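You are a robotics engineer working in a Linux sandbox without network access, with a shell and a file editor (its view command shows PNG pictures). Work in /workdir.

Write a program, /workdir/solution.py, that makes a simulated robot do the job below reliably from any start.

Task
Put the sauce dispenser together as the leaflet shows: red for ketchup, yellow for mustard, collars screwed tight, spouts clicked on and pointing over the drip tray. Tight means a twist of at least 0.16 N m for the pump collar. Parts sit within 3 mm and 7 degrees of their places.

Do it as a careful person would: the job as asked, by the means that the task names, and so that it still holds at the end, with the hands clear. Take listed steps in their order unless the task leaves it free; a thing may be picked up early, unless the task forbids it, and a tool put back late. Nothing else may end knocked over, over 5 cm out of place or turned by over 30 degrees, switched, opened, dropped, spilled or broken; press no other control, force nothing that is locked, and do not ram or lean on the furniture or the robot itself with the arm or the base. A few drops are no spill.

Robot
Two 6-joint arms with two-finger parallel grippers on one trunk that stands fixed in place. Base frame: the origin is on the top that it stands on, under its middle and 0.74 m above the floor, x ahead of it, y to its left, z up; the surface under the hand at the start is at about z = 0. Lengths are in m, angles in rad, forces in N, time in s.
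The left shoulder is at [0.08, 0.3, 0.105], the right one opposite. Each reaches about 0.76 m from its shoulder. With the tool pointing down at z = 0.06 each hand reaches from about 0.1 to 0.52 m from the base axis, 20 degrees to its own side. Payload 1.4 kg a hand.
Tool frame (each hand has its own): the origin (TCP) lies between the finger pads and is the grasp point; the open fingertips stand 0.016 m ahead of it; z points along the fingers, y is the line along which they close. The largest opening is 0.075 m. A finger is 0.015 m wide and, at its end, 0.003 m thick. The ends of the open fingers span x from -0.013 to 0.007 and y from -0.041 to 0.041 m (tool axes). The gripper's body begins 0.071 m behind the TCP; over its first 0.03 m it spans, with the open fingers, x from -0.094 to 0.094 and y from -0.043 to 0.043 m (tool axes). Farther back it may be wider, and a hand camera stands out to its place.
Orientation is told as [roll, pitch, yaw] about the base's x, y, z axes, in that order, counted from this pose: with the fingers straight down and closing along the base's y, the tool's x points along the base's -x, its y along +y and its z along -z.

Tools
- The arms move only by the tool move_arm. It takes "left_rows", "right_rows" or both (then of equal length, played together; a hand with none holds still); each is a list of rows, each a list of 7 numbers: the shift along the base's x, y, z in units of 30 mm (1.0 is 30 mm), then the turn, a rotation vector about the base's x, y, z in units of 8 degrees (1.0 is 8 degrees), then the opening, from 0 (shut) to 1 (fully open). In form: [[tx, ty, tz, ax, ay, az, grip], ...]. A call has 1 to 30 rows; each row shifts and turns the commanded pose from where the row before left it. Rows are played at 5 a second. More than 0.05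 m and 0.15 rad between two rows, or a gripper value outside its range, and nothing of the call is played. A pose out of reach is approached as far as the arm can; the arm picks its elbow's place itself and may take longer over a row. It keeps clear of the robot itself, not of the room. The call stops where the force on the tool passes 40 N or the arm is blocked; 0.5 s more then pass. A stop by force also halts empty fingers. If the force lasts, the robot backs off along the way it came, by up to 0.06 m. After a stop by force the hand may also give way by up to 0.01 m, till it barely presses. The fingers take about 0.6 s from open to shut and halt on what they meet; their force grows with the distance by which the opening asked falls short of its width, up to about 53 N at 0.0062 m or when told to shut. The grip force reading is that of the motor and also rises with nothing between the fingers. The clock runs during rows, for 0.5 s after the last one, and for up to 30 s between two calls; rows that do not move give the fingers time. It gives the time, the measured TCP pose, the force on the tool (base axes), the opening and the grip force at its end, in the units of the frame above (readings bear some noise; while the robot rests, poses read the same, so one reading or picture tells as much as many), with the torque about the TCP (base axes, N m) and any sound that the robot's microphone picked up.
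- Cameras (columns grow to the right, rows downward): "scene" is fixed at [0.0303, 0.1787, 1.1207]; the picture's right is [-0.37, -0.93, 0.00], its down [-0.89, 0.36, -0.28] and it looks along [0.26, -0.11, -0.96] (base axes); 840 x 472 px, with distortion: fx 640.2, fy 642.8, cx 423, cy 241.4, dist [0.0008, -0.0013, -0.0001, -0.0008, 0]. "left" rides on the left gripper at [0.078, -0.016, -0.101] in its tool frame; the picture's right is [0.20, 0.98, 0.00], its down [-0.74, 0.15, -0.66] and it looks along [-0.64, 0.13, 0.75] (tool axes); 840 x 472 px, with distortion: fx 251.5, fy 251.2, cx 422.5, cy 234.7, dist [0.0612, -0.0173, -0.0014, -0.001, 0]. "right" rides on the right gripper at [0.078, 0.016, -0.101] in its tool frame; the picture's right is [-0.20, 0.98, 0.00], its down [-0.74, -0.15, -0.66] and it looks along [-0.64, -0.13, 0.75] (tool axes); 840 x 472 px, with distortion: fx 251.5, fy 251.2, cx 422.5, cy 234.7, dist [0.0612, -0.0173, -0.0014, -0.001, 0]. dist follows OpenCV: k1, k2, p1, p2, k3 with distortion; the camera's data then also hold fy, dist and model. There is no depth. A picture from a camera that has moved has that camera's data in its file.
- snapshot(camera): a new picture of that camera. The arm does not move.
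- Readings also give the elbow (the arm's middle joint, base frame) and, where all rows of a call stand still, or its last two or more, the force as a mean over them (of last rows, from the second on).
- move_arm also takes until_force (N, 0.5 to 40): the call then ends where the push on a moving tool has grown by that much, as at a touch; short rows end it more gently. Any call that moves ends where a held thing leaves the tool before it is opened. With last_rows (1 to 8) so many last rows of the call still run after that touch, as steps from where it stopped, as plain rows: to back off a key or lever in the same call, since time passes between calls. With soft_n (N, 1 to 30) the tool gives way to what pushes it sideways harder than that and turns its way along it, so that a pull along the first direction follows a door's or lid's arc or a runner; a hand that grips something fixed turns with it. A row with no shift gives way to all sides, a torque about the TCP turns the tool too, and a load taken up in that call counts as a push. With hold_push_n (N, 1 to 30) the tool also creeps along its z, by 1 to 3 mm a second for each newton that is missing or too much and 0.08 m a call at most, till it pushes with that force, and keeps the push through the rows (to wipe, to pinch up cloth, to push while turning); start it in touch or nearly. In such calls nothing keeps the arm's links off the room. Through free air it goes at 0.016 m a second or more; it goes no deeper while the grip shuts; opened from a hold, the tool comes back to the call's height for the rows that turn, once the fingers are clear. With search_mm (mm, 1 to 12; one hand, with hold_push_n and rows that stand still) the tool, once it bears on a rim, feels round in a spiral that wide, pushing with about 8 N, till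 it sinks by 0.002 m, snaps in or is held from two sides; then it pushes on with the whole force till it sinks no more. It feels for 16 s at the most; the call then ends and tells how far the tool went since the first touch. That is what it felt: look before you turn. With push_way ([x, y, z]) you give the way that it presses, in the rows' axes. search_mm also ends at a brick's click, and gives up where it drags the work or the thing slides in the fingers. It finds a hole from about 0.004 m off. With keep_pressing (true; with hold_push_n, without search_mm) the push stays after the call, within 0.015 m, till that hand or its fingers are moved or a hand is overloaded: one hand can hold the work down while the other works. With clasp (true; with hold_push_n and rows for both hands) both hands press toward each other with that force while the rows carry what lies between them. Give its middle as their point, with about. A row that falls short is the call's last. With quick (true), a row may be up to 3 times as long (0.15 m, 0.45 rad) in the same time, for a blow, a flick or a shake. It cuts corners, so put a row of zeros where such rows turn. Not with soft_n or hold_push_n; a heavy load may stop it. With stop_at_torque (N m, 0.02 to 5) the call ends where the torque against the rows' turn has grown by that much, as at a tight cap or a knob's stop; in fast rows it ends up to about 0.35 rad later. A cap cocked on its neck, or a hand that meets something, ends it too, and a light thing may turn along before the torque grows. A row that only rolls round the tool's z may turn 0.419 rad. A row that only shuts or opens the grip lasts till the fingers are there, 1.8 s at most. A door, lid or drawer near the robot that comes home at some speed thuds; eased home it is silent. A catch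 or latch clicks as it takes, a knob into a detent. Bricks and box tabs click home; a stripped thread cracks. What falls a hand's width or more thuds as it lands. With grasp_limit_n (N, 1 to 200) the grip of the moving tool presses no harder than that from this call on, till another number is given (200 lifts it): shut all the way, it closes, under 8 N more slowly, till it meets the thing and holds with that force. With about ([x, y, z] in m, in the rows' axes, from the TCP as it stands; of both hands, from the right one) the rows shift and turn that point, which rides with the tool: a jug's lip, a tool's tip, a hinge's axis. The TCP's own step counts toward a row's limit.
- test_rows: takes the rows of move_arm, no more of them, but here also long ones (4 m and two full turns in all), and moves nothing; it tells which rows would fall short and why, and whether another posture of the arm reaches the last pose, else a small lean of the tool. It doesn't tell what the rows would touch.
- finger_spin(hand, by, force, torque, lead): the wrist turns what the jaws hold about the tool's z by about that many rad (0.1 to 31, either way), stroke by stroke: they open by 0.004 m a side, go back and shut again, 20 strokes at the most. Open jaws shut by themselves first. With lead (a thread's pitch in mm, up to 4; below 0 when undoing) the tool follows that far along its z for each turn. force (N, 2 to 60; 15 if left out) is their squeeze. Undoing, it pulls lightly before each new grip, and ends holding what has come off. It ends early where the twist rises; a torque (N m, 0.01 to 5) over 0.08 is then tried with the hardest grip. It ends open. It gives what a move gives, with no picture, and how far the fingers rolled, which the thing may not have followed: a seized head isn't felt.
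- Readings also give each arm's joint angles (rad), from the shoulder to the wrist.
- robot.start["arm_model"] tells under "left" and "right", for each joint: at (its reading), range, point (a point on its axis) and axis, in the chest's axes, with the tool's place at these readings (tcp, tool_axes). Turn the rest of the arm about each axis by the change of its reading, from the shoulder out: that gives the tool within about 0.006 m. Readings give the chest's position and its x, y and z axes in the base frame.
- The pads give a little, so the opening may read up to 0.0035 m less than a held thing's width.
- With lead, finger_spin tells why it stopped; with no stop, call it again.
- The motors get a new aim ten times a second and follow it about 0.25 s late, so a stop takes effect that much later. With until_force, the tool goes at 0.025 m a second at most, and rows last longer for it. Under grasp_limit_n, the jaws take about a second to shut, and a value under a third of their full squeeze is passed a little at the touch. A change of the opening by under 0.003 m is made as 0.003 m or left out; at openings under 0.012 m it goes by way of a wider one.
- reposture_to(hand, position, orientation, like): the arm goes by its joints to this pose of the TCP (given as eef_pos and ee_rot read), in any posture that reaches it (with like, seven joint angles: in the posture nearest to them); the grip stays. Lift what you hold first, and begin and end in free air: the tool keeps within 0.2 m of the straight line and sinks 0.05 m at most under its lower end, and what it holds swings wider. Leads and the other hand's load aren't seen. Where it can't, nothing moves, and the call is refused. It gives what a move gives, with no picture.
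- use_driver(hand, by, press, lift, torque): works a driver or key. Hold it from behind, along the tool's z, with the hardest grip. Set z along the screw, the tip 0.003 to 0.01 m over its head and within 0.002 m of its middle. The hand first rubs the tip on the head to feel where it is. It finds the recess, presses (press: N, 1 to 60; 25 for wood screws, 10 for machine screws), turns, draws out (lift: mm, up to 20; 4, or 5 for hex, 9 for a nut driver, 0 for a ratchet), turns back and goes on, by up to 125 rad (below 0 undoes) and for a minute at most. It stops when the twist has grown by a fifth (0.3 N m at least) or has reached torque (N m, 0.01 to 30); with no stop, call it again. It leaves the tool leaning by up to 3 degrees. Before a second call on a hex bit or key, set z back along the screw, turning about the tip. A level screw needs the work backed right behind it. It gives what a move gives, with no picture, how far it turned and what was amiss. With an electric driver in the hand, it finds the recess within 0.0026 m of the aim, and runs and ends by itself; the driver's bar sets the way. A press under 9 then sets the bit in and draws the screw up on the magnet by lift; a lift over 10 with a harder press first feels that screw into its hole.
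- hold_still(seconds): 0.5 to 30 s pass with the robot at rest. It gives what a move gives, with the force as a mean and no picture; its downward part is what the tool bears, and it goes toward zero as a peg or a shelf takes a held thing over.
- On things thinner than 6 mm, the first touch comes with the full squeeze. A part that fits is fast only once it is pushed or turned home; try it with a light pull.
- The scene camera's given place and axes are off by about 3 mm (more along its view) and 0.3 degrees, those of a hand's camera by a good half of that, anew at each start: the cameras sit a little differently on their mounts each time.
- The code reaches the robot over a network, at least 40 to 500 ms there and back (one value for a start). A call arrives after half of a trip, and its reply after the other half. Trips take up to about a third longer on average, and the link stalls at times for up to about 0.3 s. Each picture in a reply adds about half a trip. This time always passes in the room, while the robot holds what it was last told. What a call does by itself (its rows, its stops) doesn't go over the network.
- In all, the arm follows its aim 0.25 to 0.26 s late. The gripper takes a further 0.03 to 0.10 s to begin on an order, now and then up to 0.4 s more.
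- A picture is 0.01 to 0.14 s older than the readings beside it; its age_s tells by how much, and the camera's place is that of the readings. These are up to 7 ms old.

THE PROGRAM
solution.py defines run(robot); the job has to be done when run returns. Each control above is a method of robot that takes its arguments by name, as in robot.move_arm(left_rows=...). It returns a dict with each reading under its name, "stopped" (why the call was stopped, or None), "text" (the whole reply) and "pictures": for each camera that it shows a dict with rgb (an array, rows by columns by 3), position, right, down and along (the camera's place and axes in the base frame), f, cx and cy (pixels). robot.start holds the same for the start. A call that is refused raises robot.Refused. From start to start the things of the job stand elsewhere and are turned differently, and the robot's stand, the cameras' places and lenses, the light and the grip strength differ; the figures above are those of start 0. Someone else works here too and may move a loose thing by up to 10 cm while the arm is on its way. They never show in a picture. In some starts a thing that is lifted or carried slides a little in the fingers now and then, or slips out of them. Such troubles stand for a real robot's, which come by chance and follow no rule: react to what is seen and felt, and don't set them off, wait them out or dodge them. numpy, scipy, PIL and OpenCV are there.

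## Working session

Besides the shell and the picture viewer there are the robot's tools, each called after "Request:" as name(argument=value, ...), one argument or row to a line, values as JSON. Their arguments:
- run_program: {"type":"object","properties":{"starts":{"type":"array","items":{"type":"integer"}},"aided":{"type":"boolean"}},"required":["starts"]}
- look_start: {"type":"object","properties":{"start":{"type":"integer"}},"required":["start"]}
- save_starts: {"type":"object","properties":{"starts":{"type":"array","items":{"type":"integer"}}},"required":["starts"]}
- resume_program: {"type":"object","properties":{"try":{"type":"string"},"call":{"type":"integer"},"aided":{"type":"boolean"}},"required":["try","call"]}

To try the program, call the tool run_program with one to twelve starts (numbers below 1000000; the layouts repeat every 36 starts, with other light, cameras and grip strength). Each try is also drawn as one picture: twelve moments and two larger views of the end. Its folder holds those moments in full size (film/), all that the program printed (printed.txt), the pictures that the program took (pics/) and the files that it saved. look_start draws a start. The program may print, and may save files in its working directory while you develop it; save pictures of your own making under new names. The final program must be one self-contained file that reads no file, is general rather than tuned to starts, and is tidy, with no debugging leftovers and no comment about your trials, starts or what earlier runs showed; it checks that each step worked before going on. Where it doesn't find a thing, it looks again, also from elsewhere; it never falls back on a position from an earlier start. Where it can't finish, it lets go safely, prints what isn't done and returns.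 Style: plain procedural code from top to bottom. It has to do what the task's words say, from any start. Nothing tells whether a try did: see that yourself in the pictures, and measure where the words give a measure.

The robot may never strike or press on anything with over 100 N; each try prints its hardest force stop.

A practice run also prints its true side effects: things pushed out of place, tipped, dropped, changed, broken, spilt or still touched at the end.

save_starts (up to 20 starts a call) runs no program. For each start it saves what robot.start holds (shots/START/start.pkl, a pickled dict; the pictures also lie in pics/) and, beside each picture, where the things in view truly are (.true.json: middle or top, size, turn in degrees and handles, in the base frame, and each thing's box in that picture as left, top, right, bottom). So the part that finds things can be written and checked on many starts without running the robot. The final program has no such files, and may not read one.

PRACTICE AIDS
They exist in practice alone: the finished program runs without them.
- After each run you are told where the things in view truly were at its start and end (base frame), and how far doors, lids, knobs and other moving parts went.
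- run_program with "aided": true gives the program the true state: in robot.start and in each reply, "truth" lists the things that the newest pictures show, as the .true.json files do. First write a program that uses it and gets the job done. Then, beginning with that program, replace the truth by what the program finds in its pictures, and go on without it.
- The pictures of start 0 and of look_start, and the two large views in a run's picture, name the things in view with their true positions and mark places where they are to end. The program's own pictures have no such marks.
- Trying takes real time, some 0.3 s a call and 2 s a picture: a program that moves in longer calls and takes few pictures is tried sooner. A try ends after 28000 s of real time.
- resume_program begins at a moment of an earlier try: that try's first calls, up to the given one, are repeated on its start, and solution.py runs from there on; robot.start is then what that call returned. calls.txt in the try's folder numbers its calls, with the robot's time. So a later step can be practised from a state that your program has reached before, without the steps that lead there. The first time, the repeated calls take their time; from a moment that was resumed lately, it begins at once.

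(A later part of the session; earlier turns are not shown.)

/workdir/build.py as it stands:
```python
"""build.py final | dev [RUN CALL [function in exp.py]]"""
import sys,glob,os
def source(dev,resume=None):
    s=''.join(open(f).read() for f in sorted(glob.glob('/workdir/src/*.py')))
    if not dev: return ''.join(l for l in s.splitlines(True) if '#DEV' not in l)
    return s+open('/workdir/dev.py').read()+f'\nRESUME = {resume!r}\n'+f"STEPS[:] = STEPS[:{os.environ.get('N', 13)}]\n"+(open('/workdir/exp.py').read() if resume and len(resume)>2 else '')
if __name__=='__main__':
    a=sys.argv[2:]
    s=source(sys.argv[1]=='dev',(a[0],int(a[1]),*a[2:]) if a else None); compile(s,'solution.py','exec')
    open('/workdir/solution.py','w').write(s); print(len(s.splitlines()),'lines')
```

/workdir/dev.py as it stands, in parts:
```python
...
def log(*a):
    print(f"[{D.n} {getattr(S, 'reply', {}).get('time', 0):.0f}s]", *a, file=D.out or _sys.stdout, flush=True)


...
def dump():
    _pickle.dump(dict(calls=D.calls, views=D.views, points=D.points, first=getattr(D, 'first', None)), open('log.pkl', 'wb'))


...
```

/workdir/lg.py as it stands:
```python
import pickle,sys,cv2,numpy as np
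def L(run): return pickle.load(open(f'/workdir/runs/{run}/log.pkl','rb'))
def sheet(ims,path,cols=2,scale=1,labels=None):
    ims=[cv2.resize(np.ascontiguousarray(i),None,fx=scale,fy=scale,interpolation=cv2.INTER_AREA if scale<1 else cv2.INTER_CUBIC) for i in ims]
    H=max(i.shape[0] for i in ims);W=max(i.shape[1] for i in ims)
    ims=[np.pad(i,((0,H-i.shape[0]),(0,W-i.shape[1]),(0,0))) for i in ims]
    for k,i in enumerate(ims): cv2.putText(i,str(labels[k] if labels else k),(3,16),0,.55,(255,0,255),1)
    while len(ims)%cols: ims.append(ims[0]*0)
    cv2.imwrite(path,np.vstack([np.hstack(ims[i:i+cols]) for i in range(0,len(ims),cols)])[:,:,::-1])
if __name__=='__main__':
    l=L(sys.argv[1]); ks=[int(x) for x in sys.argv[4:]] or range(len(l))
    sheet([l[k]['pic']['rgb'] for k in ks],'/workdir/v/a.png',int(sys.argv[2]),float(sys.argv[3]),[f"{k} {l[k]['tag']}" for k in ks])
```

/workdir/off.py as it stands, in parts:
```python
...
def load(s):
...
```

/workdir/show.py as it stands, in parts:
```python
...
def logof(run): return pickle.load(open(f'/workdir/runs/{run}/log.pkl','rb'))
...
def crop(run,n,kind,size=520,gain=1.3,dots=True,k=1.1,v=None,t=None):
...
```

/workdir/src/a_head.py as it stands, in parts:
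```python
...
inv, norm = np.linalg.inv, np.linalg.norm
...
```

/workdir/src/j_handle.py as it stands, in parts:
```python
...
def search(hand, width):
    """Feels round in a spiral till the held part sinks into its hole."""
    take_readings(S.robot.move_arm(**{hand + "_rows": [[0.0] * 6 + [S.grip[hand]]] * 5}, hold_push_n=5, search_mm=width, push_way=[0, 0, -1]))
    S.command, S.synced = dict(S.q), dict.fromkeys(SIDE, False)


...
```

```bash
cd /workdir && python3 show.py 041_start79 | tr ' ' '\n' | awk -F: '$1>960 && $1<1100' | tr '\n' ' '; python3 - <<'EOF'
from show import *
lg=logof('041_start79')
for m in lg['views']:
    if m['n'] in (956,960,992,998,1022,1052):
        print(m['n'],[t for t in m['truth'] if 'spout' in str(t)][:2])
ims=[crop('041_start79',n,'spout',400,1.2,True,1.5) for n in (960,992,998,1022,1027,1052)]
sheet(ims,'/workdir/v/a.png',3,1,[str(n) for n in (960,992,998,1022,1027,1052)])
EOF
```

```text
965:held 974:scene 977:scene 982:again 985:again 988:again 992:loose 998:loose 1003:held 1022:loose 1027:loose 1034:scene 1037:scene 1042:again 1045:again 1048:again 1052:loose 1057:loose 1064:scene 1067:scene 1072:again 1075:again 1078:again 1082:loose 1086:loose 1091:held 1093:high 956 [{'name': 'pump spout', 'centre': [0.437, 0.512, 0.015], 'size': [0.034, 0.104, 0.03], 'yaw': -148.0, 'tilt': 0, 'foot_top_z': [0.0, 0.03]}, {'name': 'pump spout', 'centre': [0.149, -0.038, 0.015], 'size': [0.034, 0.104, 0.03], 'yaw': -39.0, 'tilt': 0, 'foot_top_z': [0.0, 0.03]}]
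960 [{'name': 'pump spout', 'centre': [0.437, 0.512, 0.015], 'size': [0.034, 0.104, 0.03], 'yaw': -148.0, 'tilt': 0, 'foot_top_z': [0.0, 0.03]}, {'name': 'pump spout', 'centre': [0.149, -0.038, 0.015], 'size': [0.034, 0.104, 0.03], 'yaw': -39.0, 'tilt': 0, 'foot_top_z': [0.0, 0.03]}]
992 [{'name': 'pump spout', 'centre': [0.42, 0.193, 0.015], 'size': [0.034, 0.104, 0.03], 'yaw': -42.0, 'tilt': 180, 'foot_top_z': [0.0, 0.03]}, {'name': 'pump spout', 'centre': [0.149, -0.038, 0.015], 'size': [0.034, 0.104, 0.03], 'yaw': -39.0, 'tilt': 0, 'foot_top_z': [0.0, 0.03]}]
998 [{'name': 'pump spout', 'centre': [0.42, 0.193, 0.015], 'size': [0.034, 0.104, 0.03], 'yaw': -42.0, 'tilt': 180, 'foot_top_z': [0.0, 0.03]}, {'name': 'pump spout', 'centre': [0.149, -0.038, 0.015], 'size': [0.034, 0.104, 0.03], 'yaw': -39.0, 'tilt': 0, 'foot_top_z': [0.0, 0.03]}]
1022 [{'name': 'pump spout', 'centre': [0.247, 0.123, 0.015], 'size': [0.034, 0.104, 0.03], 'yaw': 86.0, 'tilt': 180, 'foot_top_z': [0.0, 0.03]}, {'name': 'pump spout', 'centre': [0.149, -0.038, 0.015], 'size': [0.034, 0.104, 0.03], 'yaw': -39.0, 'tilt': 0, 'foot_top_z': [0.0, 0.03]}]
1052 [{'name': 'pump spout', 'centre': [0.247, 0.123, 0.015], 'size': [0.034, 0.104, 0.03], 'yaw': 86.0, 'tilt': 180, 'foot_top_z': [0.0, 0.03]}, {'name': 'pump spout', 'centre': [0.149, -0.038, 0.015], 'size': [0.034, 0.104, 0.03], 'yaw': -39.0, 'tilt': 0, 'foot_top_z': [0.0, 0.03]}]
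```

```bash
cd /workdir && sed -n 189,200p runs/041_start97/dbg.txt | cut -c1-210; sed -n 255,275p runs/041_start97/dbg.txt | cut -c1-210; for d in runs/04*; do grep -B3 -A0 "DONE spring" $d/dbg.txt | grep -c thud; done | tr '\n' ' '; echo;  for d in runs/04*; do grep -B3 -A0 "DONE ball" $d/dbg.txt | grep -c thud; done | tr '\n' ' '
```

```text
[565 826s] PICK plunger left 1.18 tilt 24 24 at [0.429 0.434] to [0.398 0.056 0.097] 
[568 833s]   loose plunger 0.59 0.94 [-2.34   0.152  0.   ] err [ 0.9 -0.3  0. ]
[571 836s]   loose plunger 0.63 0.85 [ 0.227 -0.192  0.   ] err [ 1.1 -0.5  0. ]
[572 838s]   miss [-0.817  0.084 -0.999]
[575 841s]   lifted 12.4 held 0.92 0.92 [ 0.308 -0.377  0.048  0.038 -0.246  0.001] err [ 1.8 -0.2  0.5]
[578 849s]   high bear 0.78 [-0.428 -1.615 -0.214 -0.31  -0.521  0.032] held 0.96 0.96 [-0.122 -0.088  0.456  0.205  0.392 -0.001] rel (array([-0.1,  0.5,  1.4]), 1) aim [0. 0. 0.]
[584 854s]   lined 1 2 0.8 bear 0.74 [-0.406 -1.02  -0.243 -0.297 -0.497  0.194] held 0.97 0.97 [-0.087 -0.12   0.377  0.249  0.457 -0.007] rel (array([0.1, 0.1, 1.4]), 1)
[588 859s]   sunk True [202.8, 196.6, 189.8] [ -0.665  -1.519 -12.449] [  0.527  -1.163 -12.449]
[589 860s]   lowered [-1.404  0.929  1.38 ] [2.8, -1.7, 1.2]
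[592 864s]     refit plunger [0.29 0.42 0.33 0.41 0.27 0.29 0.33 0.22 0.21]
[592 864s]   seated 0.42 [-2.381  1.704 -9.478 -4.261 -6.048  0.   ] bear 0.78 [-0.505 -1.073 -0.016 -0.423 -0.366 -0.055] ('pump plunger', [0.395, 0.058, 0.095], -47.0, 0, [0.055, 0.135])
[592 864s] DONE plunger yellow
[779 1199s] PICK collar right 1.56 tilt 36 36 at [ 0.308 -0.277] to [0.398 0.056 0.102] 
[784 1210s]   loose collar 0.64 0.77 [-3.087  0.58   0.   ] err [-1.8 -0.2 -0. ]
[787 1214s]   loose collar 0.63 0.77 [-1.043 -0.785  0.   ] err [-2.9 -0.9  0. ]
[790 1218s]   miss [ 0.331 -0.103  1.758]
[793 1221s]   lifted 48.4 held 0.64 0.79 [-0.665 -0.413  0.052  0.292  0.541 -0.006] err [-2.4 -1.  -0.6]
[796 1230s]   rod [-0.305 -0.092] 0
[796 1230s]   high bear 0.80 [-1.851  1.118 -0.35  -0.056 -0.27  -0.296] held 0.81 0.78 [ 0.005 -0.069  0.095 -0.106  0.185  0.   ] rel (array([ 0.9, -1.8,  0.2]), 1) aim [0. 0. 0.]
[802 1235s]   lined 1 1 1.0 bear 0.77 [-1.076  0.713 -1.389 -0.244 -0.321 -0.068] held 0.80 0.77 [ 0.145 -0.053  0.001 -0.044  0.059  0.001] rel (array([-0.6, -1.7,  0.7]), 1)
[806 1240s]   sunk True [175.3, 175.0, 169.5] [ 0.415  0.814 -8.443] [ 1.141  0.917 -8.443]
[806 1240s]   high bear 0.77 [-1.076  0.713 -1.389 -0.244 -0.321 -0.068] held 0.80 0.77 [ 0.145 -0.053  0.001 -0.044  0.059  0.001] rel (array([ -0.4,  -0.7, -10.5]), 1) aim [0. 0. 0.]
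[808 1241s]     slid? 0.42 0.69 [ 0.686  0.347 -0.198  1.414 -1.43   0.001]
[808 1241s]     slid? 0.69 0.74 [ 0.47   0.299  0.111  0.609 -0.617  0.   ]
[813 1246s]   lined 1 4 0.8 bear 0.84 [-1.725 -0.416 -0.676  0.147  0.041 -0.024] held 0.70 0.72 [ 0.236  0.172 -0.073  0.498 -0.597 -0.001] rel (array([-0.9, -0.5,  0.2]), 4)
[817 1251s]   sunk False [151.7, 149.2, 148.8] [-0.064  0.105  0.386] [-0.16  -0.354  0.386]
[818 1251s]   NOTE move_arm None the right tool went since the first touch: [0.003, 0.0025, -0.0035]
[818 1269s]   searched False [ 5.927  3.911 -4.513] (array([ 3.9,  2.5, -7.7]), 4)
[821 1271s]     refit collar [0.39 0.28]
[821 1271s]   high bear 0.74 [-2.039 -0.561 -1.575 -0.309 -0.254 -0.058] held 0.36 0.45 [  0.627   1.546   1.577 -12.262  13.327   0.367] rel (array([2.8, 0.5, 0.6]), 10) aim [0.06  0.334 0.647]
[825 1276s]     refit collar [0.39 0.46]
[825 1276s]     slid? 0.35 0.46 [ -7.552  -5.996   2.097 -11.155  11.94    0.119]
[825 1276s]     slid? 0.46 0.56 [ 0.686  0.502  0.559  1.523 -0.98  -0.145]
0 0 0 0 0 0 0 0 0 0 0 0 0 0 0 0 0 1 
0 1 2 1 0 1 2 2 1 1 0 1 1 1 2 0 1 1 
```

View /workdir/v/a.png

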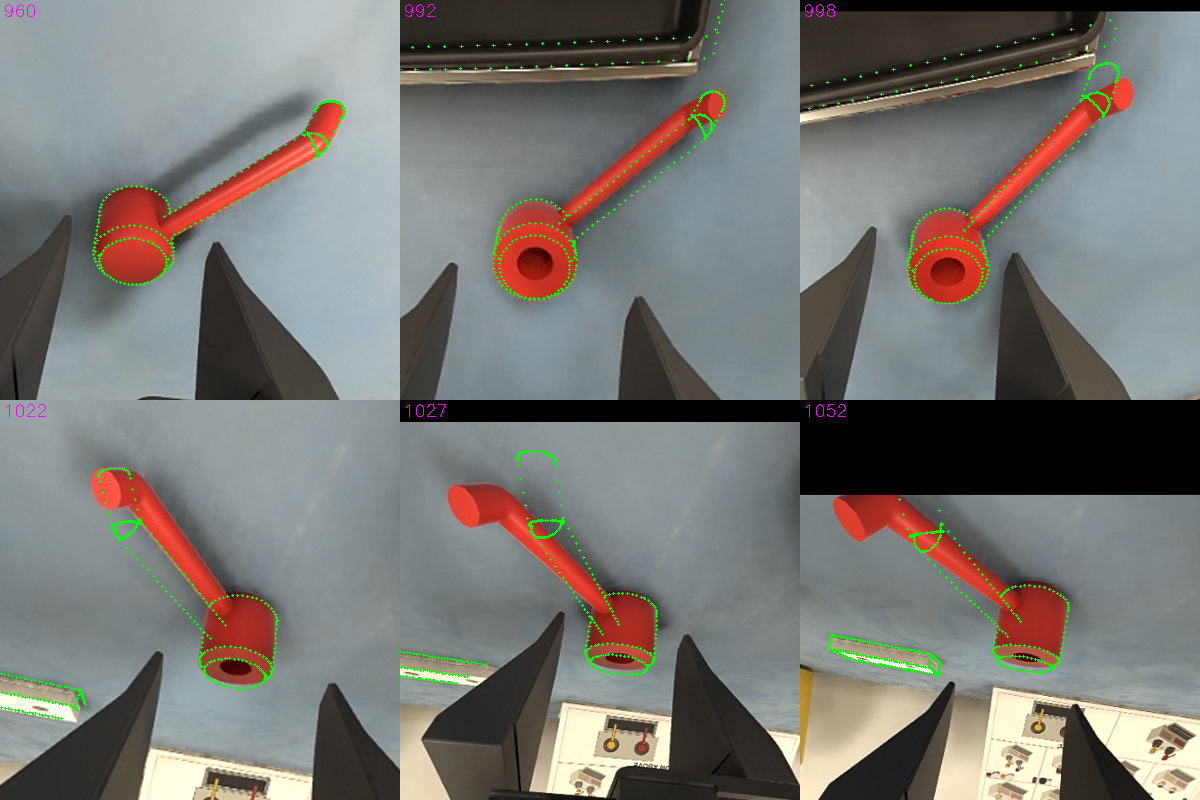

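```bash
cd /workdir && cat src/b_shapes.py | sed -n 1,175p
```

```text
# ---------------------------------------------------------------- the parts' shapes (mm)

def solid(form, T, size):
    return SimpleNamespace(form=form, T=T, back=inv(T), size=np.array(size, float) * MM)


def cylinder(radius, z0, z1, x=0, y=0, top=None):
    return solid("cylinder", shift(x * MM, y * MM, z0 * MM), [radius, top or radius, z1 - z0])


def tube(radius, a, b):
    along = np.subtract(b, a)
    return solid("cylinder", pose(np.multiply(a, MM), axes_along(along)), [radius, radius, norm(along)])


def box(low, high):
    return solid("box", shift(*np.add(low, high) / 2 * MM), np.subtract(high, low) / 2)


def ring(radius, z, x=0, y=0):
    return solid("ring", shift(x * MM, y * MM, z * MM), [radius])


def rim(x, y, z):
    return solid("rim", shift(z=z * MM), [x, y, 0])


SHAPES = {
    "dispenser": [box([-115, -18.4, 0], [115, 81.6, 90]), box([-99.7, -81.5, 0], [99.7, -18.4, 10.3])]
    + [s for x in (-60, 60) for s in (cylinder(24, 90, 104, x, 31.6), ring(18.4, 104, x, 31.6))],
    "tray": [box([-93.6, -23.6, 2.5], [93.6, 23.6, 22]), rim(92, 22, 22)],
    "barrel": [cylinder(18, 2.3, 75), cylinder(23, 75, 79), cylinder(18, 79, 97), ring(13.9, 97),
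               cylinder(15.8, 0, 2.3, top=18)],
    "ball": [solid("sphere", shift(z=9.5 * MM), [9.5])],
    "spring": [cylinder(12.7, 0.3, 39.7)],
    "plunger": [cylinder(10.8, 0, 2.3, top=13), cylinder(13, 2.3, 16), cylinder(6.8, 16, 78), cylinder(6.8, 78, 80, top=5)],
    "collar": [cylinder(29, 0, 18.7), cylinder(29, 18.7, 23, top=23.7), cylinder(23.7, 23, 40), ring(7.4, 40), ring(24.7, 0)],
    "spout": [cylinder(17, 0, 26), cylinder(17, 26, 30, top=14), tube(4.2, [0, 0, 19.5], [0, -73, 19.5]),
              tube(4.2, [0, -73, 19.5], [0, -81, 9.3])],
    "rest": [box([-50, -20, 0], [50, 20, 14])],
}
NOZZLE = np.r_[np.linspace([0, -22, 19.5], [0, -70, 19.5], 13), np.linspace([0, -74, 18], [0, -79, 12], 3)] * MM  # its middle line
LABELS = {"red": box([-105, -18.7, 50], [-15, -18.4, 75]), "yellow": box([15, -18.7, 50], [105, -18.4, 75])}
SHAPES["dispenser"] += LABELS.values()
PLACES = {"front": shift(0, -51.7 * MM), "red": shift(-60 * MM, 31.6 * MM), "yellow": shift(60 * MM, 31.6 * MM)}

ANGLES = (np.arange(48) + 0.5) * 2 * np.pi / 48
CIRCLE = np.c_[np.cos(ANGLES), np.sin(ANGLES), 0 * ANGLES]
CORNERS = np.array([[x, y, z] for x in (-1, 1) for y in (-1, 1) for z in (-1, 1)], float)
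BOX_EDGES = [(a, b) for a in CORNERS for b in CORNERS if (b >= a).all() and (b - a).sum() == 2]
RIM_EDGES = [(a, b) for a, b in BOX_EDGES if b[2] < 0]


def corners(s):
    """Points whose convex hull is the solid."""
    if s.form == "box":
        return apply(s.T, np.vstack([np.linspace(a, b, 9) for a, b in BOX_EDGES]) * s.size)
    if s.form == "sphere":
        return apply(s.T, np.vstack([CIRCLE[::3] * np.cos(a) + [0, 0, np.sin(a)] for a in np.arange(-3, 4) / 2]) * s.size)
    return apply(s.T, np.vstack([CIRCLE[::2] * s.size[0], CIRCLE[::2] * s.size[1] + [0, 0, s.size[2]]]))


SOLIDS = {kind: [s for s in shape if s.form not in ("ring", "rim")] for kind, shape in SHAPES.items()}  # the others are mere edges
HULLS = {kind: [corners(s) for s in solids] for kind, solids in SOLIDS.items()}
POINTS = {kind: np.vstack(hulls) for kind, hulls in HULLS.items()}
MIDDLE = {kind: (points.min(0) + points.max(0)) / 2 for kind, points in POINTS.items()}
RADIUS = {kind: norm(points - MIDDLE[kind], axis=1).max() for kind, points in POINTS.items()}


def on_its_side(kind, slope):
    T = turn("y", (90 - slope) * DEG) @ shift(*-MIDDLE[kind])
    return shift(z=-apply(T, POINTS[kind])[:, 2].min()) @ T


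LYING = {kind: on_its_side(kind, slope) for kind, slope in (("barrel", 3.9), ("plunger", -5.7), ("spring", 0), ("collar", -13))}
UPTURNED_COLLAR = on_its_side("collar", -90)


def distance_to(kind, points):
    """Signed distance of points (in the part's frame) from the part."""
    nearest = np.full(points.shape[:-1], np.inf)
    for s in SOLIDS[kind]:
        p = apply(s.back, points)
        if s.form == "box":
            d = abs(p) - s.size
        elif s.form == "sphere":
            d = norm(p, axis=-1, keepdims=True) - s.size
        else:
            d = np.stack([norm(p[..., :2], axis=-1) - s.size[:2].max(), abs(p[..., 2] - s.size[2] / 2) - s.size[2] / 2], -1)
        nearest = np.minimum(nearest, norm(np.maximum(d, 0), axis=-1) + np.minimum(d.max(-1), 0))
    return nearest


def hides(kind, points, eye):
    """Which points the part hides from the eye (all in the part's frame)."""
    hidden = np.zeros(len(points), bool)
    for s in SOLIDS[kind]:
        p = apply(s.back, points)
        ray = apply(s.back, eye) - p + 1e-12
        enter, leave = np.zeros(len(p)), np.ones(len(p))
        slabs = []
        if s.form == "box":
            slabs = [(k, 2e-5 - s.size[k], s.size[k] - 2e-5) for k in range(3)]
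        else:
            n = 3 if s.form == "sphere" else 2
            a, b = (ray[:, :n] ** 2).sum(1), (p[:, :n] * ray[:, :n]).sum(1)
            root = np.sqrt(np.maximum(b * b - a * ((p[:, :n] ** 2).sum(1) - (s.size[:2].min() - 2e-4) ** 2), 0))
            enter, leave = np.maximum(enter, (-b - root) / a), np.minimum(leave, (root - b) / a)
            if n == 2:
                slabs = [(2, 2e-5, s.size[2] - 2e-5)]
        for k, low, high in slabs:
            t0, t1 = (low - p[:, k]) / ray[:, k], (high - p[:, k]) / ray[:, k]
            enter, leave = np.maximum(enter, np.minimum(t0, t1)), np.minimum(leave, np.maximum(t0, t1))
        hidden |= leave > enter + 1e-6
    return hidden


def mirrored_horizon(eye):
    """On a mirror ball of radius 1: the border of the part that doesn't show the table."""
    normals = eye / norm(eye) + CIRCLE
    return normals / norm(normals, axis=1, keepdims=True)


def outline(kind, eye):
    """The part's edges and silhouette as seen from the eye: points, and steps to their neighbours."""
    points, steps = [], []
    for s in SHAPES[kind]:
        e = apply(s.back, eye)
        rings, lines = [], []
        if s.form == "ring":
            rings = [CIRCLE * s.size]
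        elif s.form == "sphere":
            rings = [mirrored_horizon(e) * s.size]
        elif s.form in ("box", "rim"):
            lines = np.array(BOX_EDGES if s.form == "box" else RIM_EDGES) * s.size
        else:
            rings = [CIRCLE * s.size[0], CIRCLE * s.size[1] + [0, 0, s.size[2]]]
            for side in (-1, 1):
                a = np.arctan2(e[1], e[0]) + side * np.arccos(min(1, s.size[0] / (norm(e[:2]) + 1e-9)))
                out = np.array([np.cos(a), np.sin(a), 0])
                lines.append((out * s.size[0], out * s.size[1] + [0, 0, s.size[2]]))
        for r in rings:
            points.append(apply(s.T, r))
            steps.append((np.roll(r, -1, 0) - np.roll(r, 1, 0)) / 2 @ s.T[:3, :3].T)
        for a, b in lines:
            n = min(int(norm(b - a) / (2.5 * MM)), 40)
            if n:
                points.append(apply(s.T, a + (b - a) * (np.arange(n)[:, None] + 0.5) / n))
                steps.append(np.tile(s.T[:3, :3] @ (b - a) / n, (n, 1)))
    return np.vstack(points), np.vstack(steps)


def new_thing(kind, colour):
    """state is loose, held or fitted; a fitted part has a place, and a seat in the dispenser's frame."""
    return SimpleNamespace(kind=kind, colour=colour, T=np.eye(4), state="loose", place=None, may_lie=False, sought=False)


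def middle_of(thing):
    return apply(thing.T, MIDDLE[thing.kind])


def lowest(thing):
    return apply(thing.T, POINTS[thing.kind])[:, 2].min()


def displacement(thing, before):
    """How far any point of the thing is from where an earlier pose has it."""
    return norm(apply(thing.T, POINTS[thing.kind]) - apply(before, POINTS[thing.kind]), axis=1).max()


def lying(T):
    return leaning(T) > 45 * DEG
```

```bash
cd /workdir && ls runs | cut -d_ -f1 | sort | uniq -c | tr '\n' ' '; echo; grep -H "SETBACK.*slipped out" runs/*/dbg.txt | sed -E 's/runs\/([^\/]*)\/dbg.txt:\[([0-9]+).*the (\w+) slipped.*/\3 \1:\2/' | sort | awk '{a[$1]=a[$1]" "$2} END{for(k in a) print k, a[k]}'; sed -n 1,330p src/g_find.py
```

```text
      1 003       1 004       3 005       1 006       2 007       1 008       1 009       1 010       1 011       1 012       1 013       1 014       1 015       1 016       1 017       1 018       2 019       1 020       8 021       8 022       8 023       8 024       1 025       8 026       4 027      12 028       9 029       1 030       9 031       1 032       1 033       1 034       1 035       9 036       9 037       1 038       1 039       9 040       9 041 
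barrel  021_start9:162 022_start8:148 040_start61:164 040_start61:243
ball  040_start61:326
spout  023_start9:783 026_start7:867 028_start7:1025 040_start43:985 041_start69:985 041_start79:966
spring  019_start4:329
tray  021_start6:42 023_start7:100 026_start18:320 027_start18:86 028_start30:83 031_start12:148 031_start25:86 040_start88:84
collar  023_start5:596 029_start50:591


# ---------------------------------------------------------------- finding things

WANTED = [("dispenser", None), ("tray", None), ("plunger", "red"), ("plunger", "yellow"), ("spout", "red"), ("spout", "yellow"),
          ("rest", None)] + [(kind, None) for kind in ("collar", "barrel", "ball", "spring") for _ in range(2)]
TONES = {"dispenser": "plain", "tray": "dark", "collar": "dark", "barrel": "light", "rest": "light", "spring": "plain", "ball": "plain"}
HEADINGS = {"dispenser": np.arange(0, 360, 30), "spout": np.arange(0, 360, 8), "tray": np.arange(0, 180, 12), "rest": np.arange(0, 180, 20)}
GRID_STEP, REST_TOP = 4 * MM, 14 * MM
DISPENSER_TOP = HULLS["dispenser"][0][HULLS["dispenser"][0][:, 2] > 89 * MM]
SEARCH_GRID = np.stack(np.meshgrid(np.arange(-0.16, 0.92, GRID_STEP), np.arange(-0.85, 0.85, GRID_STEP), [0], indexing="ij"), -1)[:, :, 0]
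IN_REACH = np.minimum(*[norm(SEARCH_GRID - base_of(hand), axis=2) for hand in SIDE]) < 0.85
WORK_AREA = SEARCH_GRID[70:190:4, 90:340:4].reshape(-1, 3)


def ramp(values, low, high):
    return np.clip((values - low) / (high - low), 0, 1)


def tones(view):
    """For each tone, how much each pixel has it, as against the blue of the table."""
    if view.tones is None:
        red, green, blue = np.moveaxis(np.log(view.image + 6), -1, 0)
        measures = np.array([red - blue, red - green, green - blue, (red + green + blue) / 3])
        pixels = project(view, WORK_AREA)
        pixels = pixels[~at_pixels(view.robot, pixels, True) & ~in_the_way(view, WORK_AREA, None)]
        samples = np.array([at_pixels(m, pixels) for m in measures]) if len(pixels) > 30 else measures[:, ~view.robot]
        table = np.median(samples[:, samples[0] <= np.median(samples[0])], axis=1)
        warmth, redness, yellowness, brightness = measures - table[:, None, None]
        red, yellow = ramp(redness, 0.5, 0.8), ramp(yellowness, 0.55, 0.95)
        grey = 1 - np.maximum(red, yellow)
        dark = grey * ramp(-brightness, 0.2, 0.6) * ramp(warmth, 0.05, 0.2)
        other = np.maximum(ramp(warmth, 0.08, 0.28), ramp(-brightness, 0.6, 1.0))
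        view.tones = {"red": red * (1 - yellow), "yellow": yellow, "other": other, "plain": grey * other, "dark": dark,
                      "light": grey * other * ramp(brightness, -0.5, 0.1)}
        view.tones = {name: tone.astype(np.float16) for name, tone in view.tones.items()}
    return view.tones


def silhouettes(view, kind, T):
    """The pixels of the corners of each convex piece of a part."""
    if kind == "ball":
        centre = apply(T, MIDDLE[kind])
        return [project(view, centre + mirrored_horizon(view.T[:3, 3] - centre) * MIDDLE[kind][2])]
    hulls = [points[depth_in(view, points) > 4 * MM] for points in (apply(T, hull) for hull in HULLS[kind])]
    return [project(view, points) for points in hulls if len(points)]


def off_white(view, rest):
    """The pixels of the ball rest's top without its holes, and how much each pixel differs from that top's white."""
    top, holes = np.zeros((2, *view.robot.shape), np.uint8)
    paint(top, project(view, apply(rest.T, CORNERS * [0.049, 0.019, 0] + [0, 0, REST_TOP])))
    for x in (-25 * MM, 25 * MM):
        paint(holes, project(view, apply(rest.T, CIRCLE * 7 * MM + [x, 0, REST_TOP])))
    top, brightness = top > holes, np.log(view.image.mean(2) + 6)
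    return top, np.where(top, ramp(np.median(brightness[top]) - brightness, 0.08, 0.3), 1) if top.any() else 1


def mask_known(views, sought=None):
    """Marks as free the pixels that show neither the robot nor a known thing.

    For a ball, the top of its rest is like the table; for a tray that was lost, the dispenser's ledge is.
    """
    for view in views:
        mask, unlike = view.robot.astype(np.uint8), None
        for thing in sorted(S.things, key=lambda thing: thing.kind != "rest"):
            if thing is not sought and depth_in(view, middle_of(thing)) > 15 * MM - RADIUS[thing.kind]:
                for k, pixels in enumerate(silhouettes(view, thing.kind, thing.T)):
                    if not (k == 1 and thing is S.dispenser and sought and sought.kind == "tray" and sought.may_lie):
                        paint(mask, pixels)
                if thing.kind == "rest" and sought and sought.kind == "ball":
                    top, unlike = off_white(view, thing)
                    mask[top & ~view.robot] = 0
        view.free = cv2.dilate(mask, np.ones((3, 3))) == 0
        view.tone, view.other = (tones(view)[name] for name in ((sought.colour or TONES[sought.kind]) if sought else "other", "other"))
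        if unlike is not None:
            view.tone, view.other = np.float16(view.tone * unlike), np.float16(view.other * unlike)


def likeness(view, thing, T):
    """How well the thing's silhouette at T, in its tone, stands out from the table; and how much of it is in sight."""
    if depth_in(view, apply(T, POINTS[thing.kind])).min() < 15 * MM:
        return 0.0, 0.0
    pieces = silhouettes(view, thing.kind, T)
    pixels = np.vstack(pieces)
    rim = int(np.clip(4 * MM * view.f[0] / norm(T[:3, 3] - view.T[:3, 3]), 2, 6))
    low, high = pixels.min(0).astype(int) - rim - 2, pixels.max(0).astype(int) + rim + 3
    (x0, y0), (x1, y1) = np.maximum(low, 0), np.minimum(high, view.free.shape[::-1])
    if min(x1 - x0, y1 - y0) < 3 or (high - low).max() > 1200:
        return 0.0, 0.0
    mask = np.zeros((high - low)[::-1], np.uint8)
    for piece in pieces:
        paint(mask, piece - low)
    window, inner = np.s_[y0:y1, x0:x1], np.s_[y0 - low[1]:y1 - low[1], x0 - low[0]:x1 - low[0]]
    if thing.kind == "dispenser":  # its sides may mirror the table, so its top counts for more
        paint(mask, project(view, apply(T, DISPENSER_TOP)) - low, 4)
    inside = mask[inner] * view.free[window]
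    around = ((cv2.dilate(mask, np.ones((2 * rim + 1,) * 2)) > 0) & (mask == 0))[inner] & view.free[window]
    if min(inside.sum(), around.sum()) < 12:
        return 0.0, 0.0
    tone, other = np.float32(view.tone[window]), np.float32(view.other[window])
    return np.average(tone, weights=inside) - (0.6 * tone[around] + 0.4 * other[around]).mean(), inside.sum() / mask.sum()


def evidence(views, thing, T):
    """The likeness over all pictures, and how much of the thing they show in all."""
    scores, shares = np.array([likeness(view, thing, T) for view in views]).T
    return scores @ shares / (shares.sum() + 0.25), shares.sum()


def climb(views, thing, T):
    """Shifts and turns the pose on the table till the silhouette fits best."""
    best = evidence(views, thing, T)[0]
    for size in np.array([16, 8, 4, 2, 1]) * MM:
        for _ in range(8 if size < RADIUS[thing.kind] / 2 else 0):
            steps, frame = np.array([-size, size]), shift(*apply(T, MIDDLE[thing.kind])) @ turn("z", heading(T))
            moves = [*shift(x=steps), *shift(y=steps)]
            if thing.kind in HEADINGS or lying(T):
                moves += [*turn("z", steps / RADIUS[thing.kind])]
            trials = frame @ np.array(moves) @ inv(frame) @ T
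            merits = [evidence(views, thing, trial)[0] for trial in trials]
            if max(merits) <= best:
                break
            best, T = max(merits), trials[np.argmax(merits)]
    return T


def from_above(views, layers_of, height):
    """The layers of all pictures, laid on the search grid at that height and averaged; and last, where any picture shows it."""
    sums = 0
    for view in views:
        layers = np.dstack([*layers_of(view), np.ones_like(view.free)])
        pixels = project(view, SEARCH_GRID + [0, 0, height]).astype(np.float32)
        sums = sums + cv2.remap(np.float32(layers * view.free[..., None]), pixels, None, cv2.INTER_LINEAR)
    return np.moveaxis(sums / np.maximum(sums[..., -1:], 1), -1, 0)


def peaks_of(response, size):
    peaks = (response == cv2.dilate(response, np.ones((2 * int(size) + 3,) * 2))) & (response > 0.08) & IN_REACH
    return SEARCH_GRID[peaks][np.argsort(-response[peaks])]


def ruled_out(thing, place):
    """Whether a close look has shown that no such thing is there."""
    return any(kind == thing.kind and norm((place - ghost)[:2]) < 0.025 for kind, ghost in S.ghosts)


def blobs(views, thing):
    """Places on the table where patches of the thing's tone and about its size show."""
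    height = 0.09 if thing.kind == "dispenser" else MIDDLE[thing.kind][2]
    tone, other, seen = from_above(views, lambda view: (view.tone, view.tone if thing.colour else view.other), height)
    width = np.ptp(POINTS[thing.kind][:, :2], axis=0).min() / GRID_STEP
    too_wide = cv2.morphologyEx(np.where(seen < 0.9, 1, other), cv2.MORPH_OPEN, np.ones((int(0.75 * width) * 2 + 5,) * 2))
    size = 0.3 * width
    places = peaks_of(cv2.GaussianBlur(tone * (1 - too_wide), (0, 0), size) - 0.7 * cv2.GaussianBlur(other, (0, 0), 2.5 * size), size)
    return [place for place in places if not ruled_out(thing, place)][:10]


def necks(views):
    """Places where a dark hole in a light top shows, at the height of the dispenser's necks."""
    dark, light, seen = from_above(views, lambda view: (tones(view)["dark"], tones(view)["light"]), PARTS["barrel"].entry)
    filled = cv2.morphologyEx(cv2.blur(light + 0.4 * (1 - seen), (3, 3)), cv2.MORPH_CLOSE, np.ones((13, 13)))
    return peaks_of(cv2.GaussianBlur(dark * filled, (0, 0), 3) - 0.5 * cv2.GaussianBlur(dark, (0, 0), 9), 5)[:4]


def fit_resting(view, thing, expected, lift=0.01, enough=0):
    """Fits a thing that rests on a level top to the picture's edges, drawn toward the expected pose. Gives the share confirmed."""
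    doubt = [3.5, 3.5, lift, 0.01, 0.01, 5 if thing.kind in HEADINGS or lying(thing.T) else 0.01]
    frame = shift(*apply(expected, MIDDLE[thing.kind]))
    start, thing.T = difference(thing.T @ inv(expected) @ frame, frame), expected
    motion, match = refit(view, [thing], frame, doubt, start, enough, (5, 3, 2, 2) if view.camera == "scene" else (8, 5, 3, 2, 2))
    thing.T = motion @ expected
    return match


def likely_poses(views, thing):
    """Poses on the table, or for a ball on its rest, in which the thing looks more or less like the pictures; the best first."""
    series = [turn("z", HEADINGS.get(thing.kind, np.zeros(1)) * DEG)]
    if thing.may_lie and thing.kind in LYING:
        series.append(turn("z", np.arange(0, 360, 15) * DEG) @ LYING[thing.kind])
    if thing.may_lie and thing.kind == "collar":
        series.append(UPTURNED_COLLAR[None])
    series = [shift(*place) @ poses for place in blobs(views, thing) for poses in series]
    if thing.kind == "ball":
        series += [rest.T @ shift(np.arange(-48, 49, 6) * MM, y * MM, REST_TOP) for rest in loose("rest") for y in range(-18, 19, 6)]
    if thing.kind == "tray" and thing.may_lie:
        series += [S.dispenser.T @ PLACES["front"] @ shift(z=z * MM)[None] for z in (4, 11)]
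    if not thing.may_lie:
        series.append(thing.T[None])
    if thing is S.dispenser:
        series += [shift(*neck) @ spins(10) @ inv(PLACES[place]) for neck in necks(views) for place in LABELS]
    starts = []
    for poses in series:
        merits = np.array([evidence(views, thing, T)[0] for T in poses])
        peaks = (merits >= np.roll(merits, 1)) & (merits >= np.roll(merits, -1)) | (thing is S.dispenser and len(poses) < 20)
        starts += [(merit, T) for merit, T in zip(merits[peaks], poses[peaks]) if merit > 0.1]
    return [T for _, T in sorted(starts, key=lambda start: -start[0])]


def sightings(views, thing):
    """Poses at which the pictures may show the thing, each with its merit."""
    for rank, start in enumerate(likely_poses(views, thing)[:14 if thing is S.dispenser else 10 if thing.may_lie else 5]):
        thing.T, match = climb(views, thing, start), 0.6
        for view in views:
            if view.camera == "scene":
                find_nozzle(view, thing)
        if thing.kind not in SHINY:
            view = max(views, key=lambda view: detail(view, thing))
            match = fit_resting(view, thing, thing.T)
            if thing is S.dispenser and rank < 5 and match < 0.7:
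                match = fit_near(view, thing, thing.T, thing.T, [8, 8, 0.01, 0.01, 0.01, 5], 0.7)
        score = evidence(views, thing, thing.T)[0]
        D.cands.append((thing.kind, thing.colour, score, match, thing.T))  #DEV
        least_score, least_match = {"ball": (0.5, 0), "spring": (0.35, 0), "dispenser": (0.2, 0.55)}.get(thing.kind, (0.27, 0.4))
        apart = all(distance_to(other.kind, apply(inv(other.T), middle_of(thing))) > 3 * MM for other in S.things)
        if score > least_score and match > least_match and (apart or thing is S.dispenser):
            yield score + match, thing.T


def find_nozzle(view, spout):
    """Turns a spout about its cap if the picture has its nozzle clearly elsewhere. Gives the share of the nozzle that shows."""
    if spout.kind != "spout":
        return 0.0
    mask = view.robot.astype(np.uint8)
    for kind, T in [("spout", spout.T)] + [(t.kind, t.T) for t in S.things if t.kind == "plunger" and t.colour == spout.colour]:
        for pixels in silhouettes(view, kind, T)[:2 if kind == "spout" else None]:
            paint(mask, pixels)
    angles = np.arange(-180, 180) * DEG
    points = apply(spout.T @ turn("z", angles), NOZZLE)
    aside = np.cross(np.gradient(points, axis=1), points - view.T[:3, 3])
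    aside *= 8 * MM / norm(aside, axis=2, keepdims=True)
    middle, *sides = (at_pixels(tones(view)[spout.colour], project(view, points + k * aside)) for k in (0, -1, 1))
    in_sight = at_pixels(mask == 0, project(view, points), False) & ~in_the_way(view, points.reshape(-1, 3), spout).reshape(middle.shape)
    shows = (middle - np.maximum(*sides)) * in_sight
    merit = ndimage.gaussian_filter1d((shows - 0.4 * in_sight).mean(1), 1.5)
    only_elsewhere = merit[len(angles) // 2] < 0.05 < merit.max()
    best = np.argmax(merit - 0.03 * abs(angles) + (angles == 0) * (0.08 if only_elsewhere else 0.24))
    D.nozzle = merit[180], merit.max(), angles[merit.argmax()] / DEG  #DEV
    spout.T = spout.T @ turn("z", angles[best])
    return shows[best].mean()


def detail(view, thing):
    """How well a picture shows the thing: the share in sight, weighed by its size there."""
    return likeness(view, thing, thing.T)[1] ** 2 * view.f[0] / norm(view.T[:3, 3] - thing.T[:3, 3])


def lose(thing, may_lie=True):
    S.things = [other for other in S.things if other is not thing]
    S.missing = [other for other in S.missing if other is not thing] + [thing]
    thing.state, thing.may_lie, thing.sought = "loose", may_lie, False


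def loose(kind=None):
    return [thing for thing in S.things if thing.state == "loose" and kind in (None, thing.kind)]


def on_dispenser(thing):
    place = apply(inv(S.dispenser.T), middle_of(thing))
    return thing is not S.dispenser and (abs(place[:2]) < POINTS["dispenser"].max(0)[:2]).all()


def forget_moved(views):
    """Forgets loose things that the pictures contradict."""
    for thing in loose():
        mask_known(views, thing)
        score, seen = evidence(views, thing, thing.T)
        if seen > 0.6 and score < 0.1 and lowest(thing) < 3.5 * MM and not on_dispenser(thing):
            log("  lost", thing.kind, thing.colour, round(score, 2), round(seen, 2), thing.T[:2, 3])  #DEV
            lose(thing)


def look_for(views, thing):
    """Puts a missing thing on the map if the pictures show it."""
    mask_known(views, thing)
    before, found = thing.T, list(sightings(views, thing))
    thing.T = max(found, key=lambda sighting: sighting[0])[1] if found else before
    if found:
        S.missing = [other for other in S.missing if other is not thing]
        S.things.append(thing)
        clear_room(thing)
        D.found(thing, found)  #DEV


def largest_first(things):
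    return sorted(things, key=lambda thing: WANTED.index((thing.kind, thing.colour)))


def update_map(views):
    """Looks in the pictures for all that has moved or is missing."""
    forget_moved(views)
    for thing in largest_first(S.missing):
        look_for(views, thing)
    for thing in [thing for thing in S.things if thing.state == "fitted"]:
        before, thing.T = thing.T, S.dispenser.T @ thing.seat
        if thing.kind == "tray" and displacement(thing, before) > 20 * MM:  # a jolt may have thrown it out
            lose(thing)


def map_room(views):
    """Maps what else stands on the table: all that no picture sees the table through."""
    hidden, seen = VOXELS[..., 0] > 0.08, np.zeros(MAP_SIZE, bool)
    mask_known(views)
    for view in views:
        table = cv2.erode((view.other < 0.4).astype(np.uint8), np.ones((3, 3)))
        shows = at_pixels(view.free * (1 + table), project(view, VOXELS[hidden]))
        seen[hidden] |= shows == 1
        hidden[hidden] = shows < 2
    set_room(ndimage.binary_opening(np.logical_and.accumulate(hidden & seen, axis=2), np.ones((3, 3, 3))))


def set_room(filled):
    S.room = ndimage.distance_transform_edt(~filled) * CELL if filled.any() else np.ones(MAP_SIZE)


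def clear_room(thing):
    """Takes a thing that has now been found off the map of unknown things."""
    filled = S.room == 0
    own = distance_to(thing.kind, apply(inv(thing.T), VOXELS[filled])) < 25 * MM
    if own.any():
        filled[filled] = ~own
        set_room(ndimage.binary_opening(filled, np.ones((3, 3, 3))))
```

```bash
cd /workdir && python3 - <<'EOF'
from show import *
run='041_start97'
lg=logof(run)
print(' '.join(f"{m['n']}:{m['tag']}" for m in lg['views'] if 300<m['n']<380))
ns=[m['n'] for m in lg['views'] if 330<m['n']<365]
for m in lg['views']:
    if m['n'] in ns: print(m['n'],[ (t['centre'],t['tilt']) for t in m['truth'] if 'spring' in t['name']])
ims=[crop(run,n,'spring',400,1.2,True,1.7) for n in ns[:6]]
sheet(ims,'/workdir/v/a.png',3,1,[str(n) for n in ns[:6]])
EOF
```

```text
302:high 321:hover 330:seated 336:loose 340:loose 344:held 346:high 363:hover
336 [([0.48, 0.143, 0.075], 0), ([0.174, -0.146, 0.02], 0)]
340 [([0.48, 0.143, 0.075], 0), ([0.174, -0.146, 0.02], 0)]
344 [([0.48, 0.143, 0.075], 0), ([0.174, -0.146, 0.049], 1)]
346 [([0.48, 0.143, 0.075], 0), ([0.39, 0.059, 0.165], 1)]
363 [([0.48, 0.143, 0.075], 0), ([0.392, 0.059, 0.154], 1)]
```

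View /workdir/v/a.png

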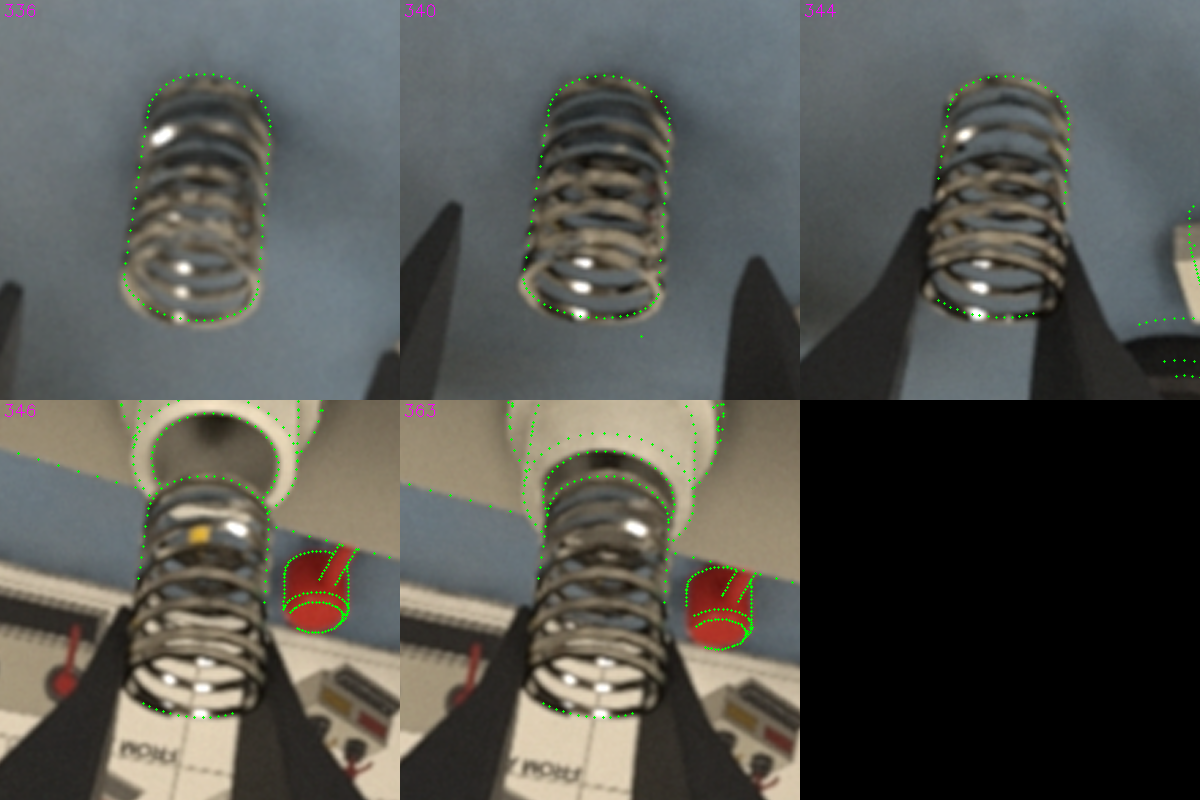

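```bash
cd /workdir && grep -n "def rel_err" -A16 dev.py; cat > t.py <<'EOF'
from show import *
import re,glob,os
rows=[]
for d in sorted(glob.glob('runs/0[234]*_start*')):
    run=os.path.basename(d)
    if int(run[:3])<29 or not os.path.exists(d+'/log.pkl'): continue
    L=open(d+'/dbg.txt').read().splitlines()
    try: lg=logof(run)
    except Exception as e: continue
    highs={m['n']:m for m in lg['views'] if m['tag']=='high'}
    kind=None;first=False
    for i,l in enumerate(L):
        n=int(re.match(r'\[(\d+)',l).group(1)) if l.startswith('[') else None
        if 'PICK' in l: kind=l.split()[3]; tilt=l.split('tilt')[1].split()[:2]; hand=l.split()[4]
        if '  high' in l and n in highs and 'aim [0. 0. 0.]' in l:
            m=highs[n]; held=[t for t in m['things'] if t.state=='held']
            if not held: continue
            ray=held[0].T[:3,3]-[0,0,.016]-m['T'][:3,3]; ray/=norm(ray); first=True
        if '  lined' in l and first and 'array' in l:
            rel=np.array(eval(re.search(r'array\((\[[^]]*\])',l).group(1)))
        if '  sunk' in l and first:
            first=False
            ok='True' in l
            met=np.array(re.findall(r'\[([^]]*)\]',l)[-1].split(),float)
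            rows.append((run,n,kind,ok,ray,rel,met,tilt))
pickle.dump(rows,open('v/rows.pkl','wb'))
EOF
python3 t.py && python3 - <<'EOF'
import pickle,numpy as np
np.set_printoptions(precision=1,suppress=True,linewidth=200)
rows=pickle.load(open('/workdir/v/rows.pkl','rb'))
for kind in ('barrel','spring','plunger','collar','spout'):
    R=[r for r in rows if r[2]==kind]
    E=[]
    for run,n,k,ok,ray,rel,met,tilt in R:
        lat=np.cross(ray,[0,0,1]);lat/=np.linalg.norm(lat);up=np.cross(lat,ray)
        E.append([rel@ray,rel@lat,rel@up])
    E=np.array(E); print(kind,len(R),'first ok',np.mean([r[3] for r in R]).round(2),'mean',E.mean(0),'sd',E.std(0),'p95',np.percentile(abs(E),95,axis=0),'max',abs(E).max(0))
    if kind=='spring':
        for r,e in zip(R,E):
            if not r[3]: print('  ',r[0],r[1],r[7],'rayz %.2f'%r[4][2],e,'relz',r[5][2],'metz',r[6][2].round(1))
EOF
```

```text
81:def rel_err(thing):
82-    e, d = terr(thing), terr(S.dispenser)
83-    return None if e is None or d is None else ((e[:3] - d[:3]).round(1), truth_of(thing)['tilt'])
84-
85-
86-def checkpoint(steps):
87-    state = {k: v for k, v in vars(S).items() if k not in ('robot', 'reply')}
88-    state['room'] = np.packbits(S.room == 0)
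89-    D.points.append((D.n, list(steps), _copy.deepcopy(state)))
90-    dump()
91-
92-
93-def dump():
94-    _pickle.dump(dict(calls=D.calls, views=D.views, points=D.points, first=getattr(D, 'first', None)), open('log.pkl', 'wb'))
95-
96-
97-_run = run
barrel 88 first ok 0.99 mean [ 0.1 -0.1  0.1] sd [0.9 0.5 0.4] p95 [1.8 0.9 0.9] max [2.5 1.4 1.2]
spring 84 first ok 0.61 mean [-0.2 -0.   0.3] sd [2.2 0.7 0.8] p95 [4.8 1.1 1.5] max [8.1 1.7 2.8]
   029_start23 461 ['24', '24'] rayz -0.70 [-4.8 -0.6  0.2] relz 3.5 metz 3.7
   029_start23 531 ['30', '30'] rayz -0.63 [ 4.5 -0.8  1.1] relz -2.0 metz -1.7
   029_start51 289 ['24', '24'] rayz -0.72 [ 2.7 -0.6  0.9] relz -1.3 metz -2.0
   029_start53 1125 ['21', '21'] rayz -0.98 [-0.9 -0.1  0.1] relz 0.9 metz 0.7
   036_start37 343 ['39', '39'] rayz -0.54 [-2.7 -0.4 -0.4] relz 1.1 metz 2.1
   036_start38 363 ['15', '15'] rayz -0.81 [2.1 0.8 1.3] relz -1.0 metz -1.1
   036_start39 487 ['30', '30'] rayz -0.66 [-3.4  0.9 -0. ] relz 2.2 metz 2.5
   036_start41 332 ['24', '24'] rayz -0.70 [ 1.1 -0.4  0.5] relz -0.4 metz -0.5
   036_start41 383 ['30', '30'] rayz -0.65 [1.3 0.5 0.2] relz -0.7 metz -0.5
   036_start42 299 ['21', '21'] rayz -0.76 [ 2.1 -0.   0.3] relz -1.4 metz -1.8
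   036_start42 362 ['36', '36'] rayz -0.61 [-3.5 -0.3  0.4] relz 2.4 metz 2.5
   036_start44 362 ['21', '21'] rayz -0.74 [0.7 0.4 0.7] relz 0.0 metz -0.9
   036_start48 293 ['21', '21'] rayz -0.76 [ 1.4 -1.   0.7] relz -0.6 metz -1.1
   036_start76 289 ['45', '45'] rayz -0.48 [-5.  -0.8 -2.8] relz 0.0 metz 1.8
   036_start76 415 ['48', '48'] rayz -0.41 [-4.  -0.9 -1.5] relz 0.3 metz 1.2
   037_start55 293 ['18', '18'] rayz -0.78 [-2.2  0.4  0.6] relz 2.1 metz 1.9
   037_start57 287 ['18', '18'] rayz -0.78 [0.6 1.1 1.4] relz 0.4 metz 0.1
   037_start84 383 ['24', '24'] rayz -0.71 [-1.2  0.5  0.9] relz 1.5 metz 2.1
   040_start43 421 ['18', '18'] rayz -0.78 [2.  0.7 0.2] relz -1.4 metz -2.3
   040_start56 310 ['45', '45'] rayz -0.45 [-0.8  0.9 -0.7] relz -0.3 metz 0.3
   040_start60 291 ['18', '18'] rayz -0.77 [ 2.  -0.4 -0.2] relz -1.7 metz -2.0
   040_start60 341 ['45', '45'] rayz -0.49 [-2.3  0.1 -0.5] relz 0.7 metz 1.0
   040_start63 308 ['18', '18'] rayz -0.77 [-0.3 -0.9  0.4] relz 0.5 metz -0.7
   041_start100 290 ['36', '36'] rayz -0.60 [ 2.8 -0.5  0.9] relz -1.0 metz -1.2
   041_start59 299 ['24', '24'] rayz -0.71 [-8.1  1.  -0.4] relz 5.5 metz 5.2
   041_start59 374 ['30', '30'] rayz -0.63 [ 2.1 -0.5  0.9] relz -0.6 metz -1.4
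   041_start66 282 ['18', '18'] rayz -0.79 [-2.4 -0.1  0.1] relz 2.0 metz 2.5
   041_start66 344 ['27', '27'] rayz -0.69 [-4.8  0.4 -1.1] relz 2.5 metz 2.5
   041_start67 316 ['21', '21'] rayz -0.74 [3.4 0.7 1.5] relz -1.5 metz -1.8
   041_start68 283 ['18', '18'] rayz -0.78 [-2.6 -0.4  1.5] relz 2.9 metz 2.9
   041_start69 316 ['18', '18'] rayz -0.76 [-1.7 -0.8  0.4] relz 1.6 metz 1.5
   041_start79 532 ['18', '18'] rayz -0.79 [-1.  -0.4  0.5] relz 1.1 metz 1.2
   041_start97 372 ['24', '24'] rayz -0.72 [5.9 0.3 1.3] relz -3.4 metz -3.4
plunger 82 first ok 0.96 mean [-0.6 -0.   0.4] sd [1.2 0.8 0.6] p95 [2.7 1.5 1.3] max [3.9 1.9 1.5]
collar 85 first ok 0.96 mean [0.4 0.2 0.4] sd [0.9 0.7 0.5] p95 [2.  1.4 1.1] max [2.7 1.9 1.3]
spout 92 first ok 0.92 mean [-0.4 -0.2  0.2] sd [1.7 1.8 0.9] p95 [2.1 1.9 1.6] max [11.6 11.3  2.6]
```

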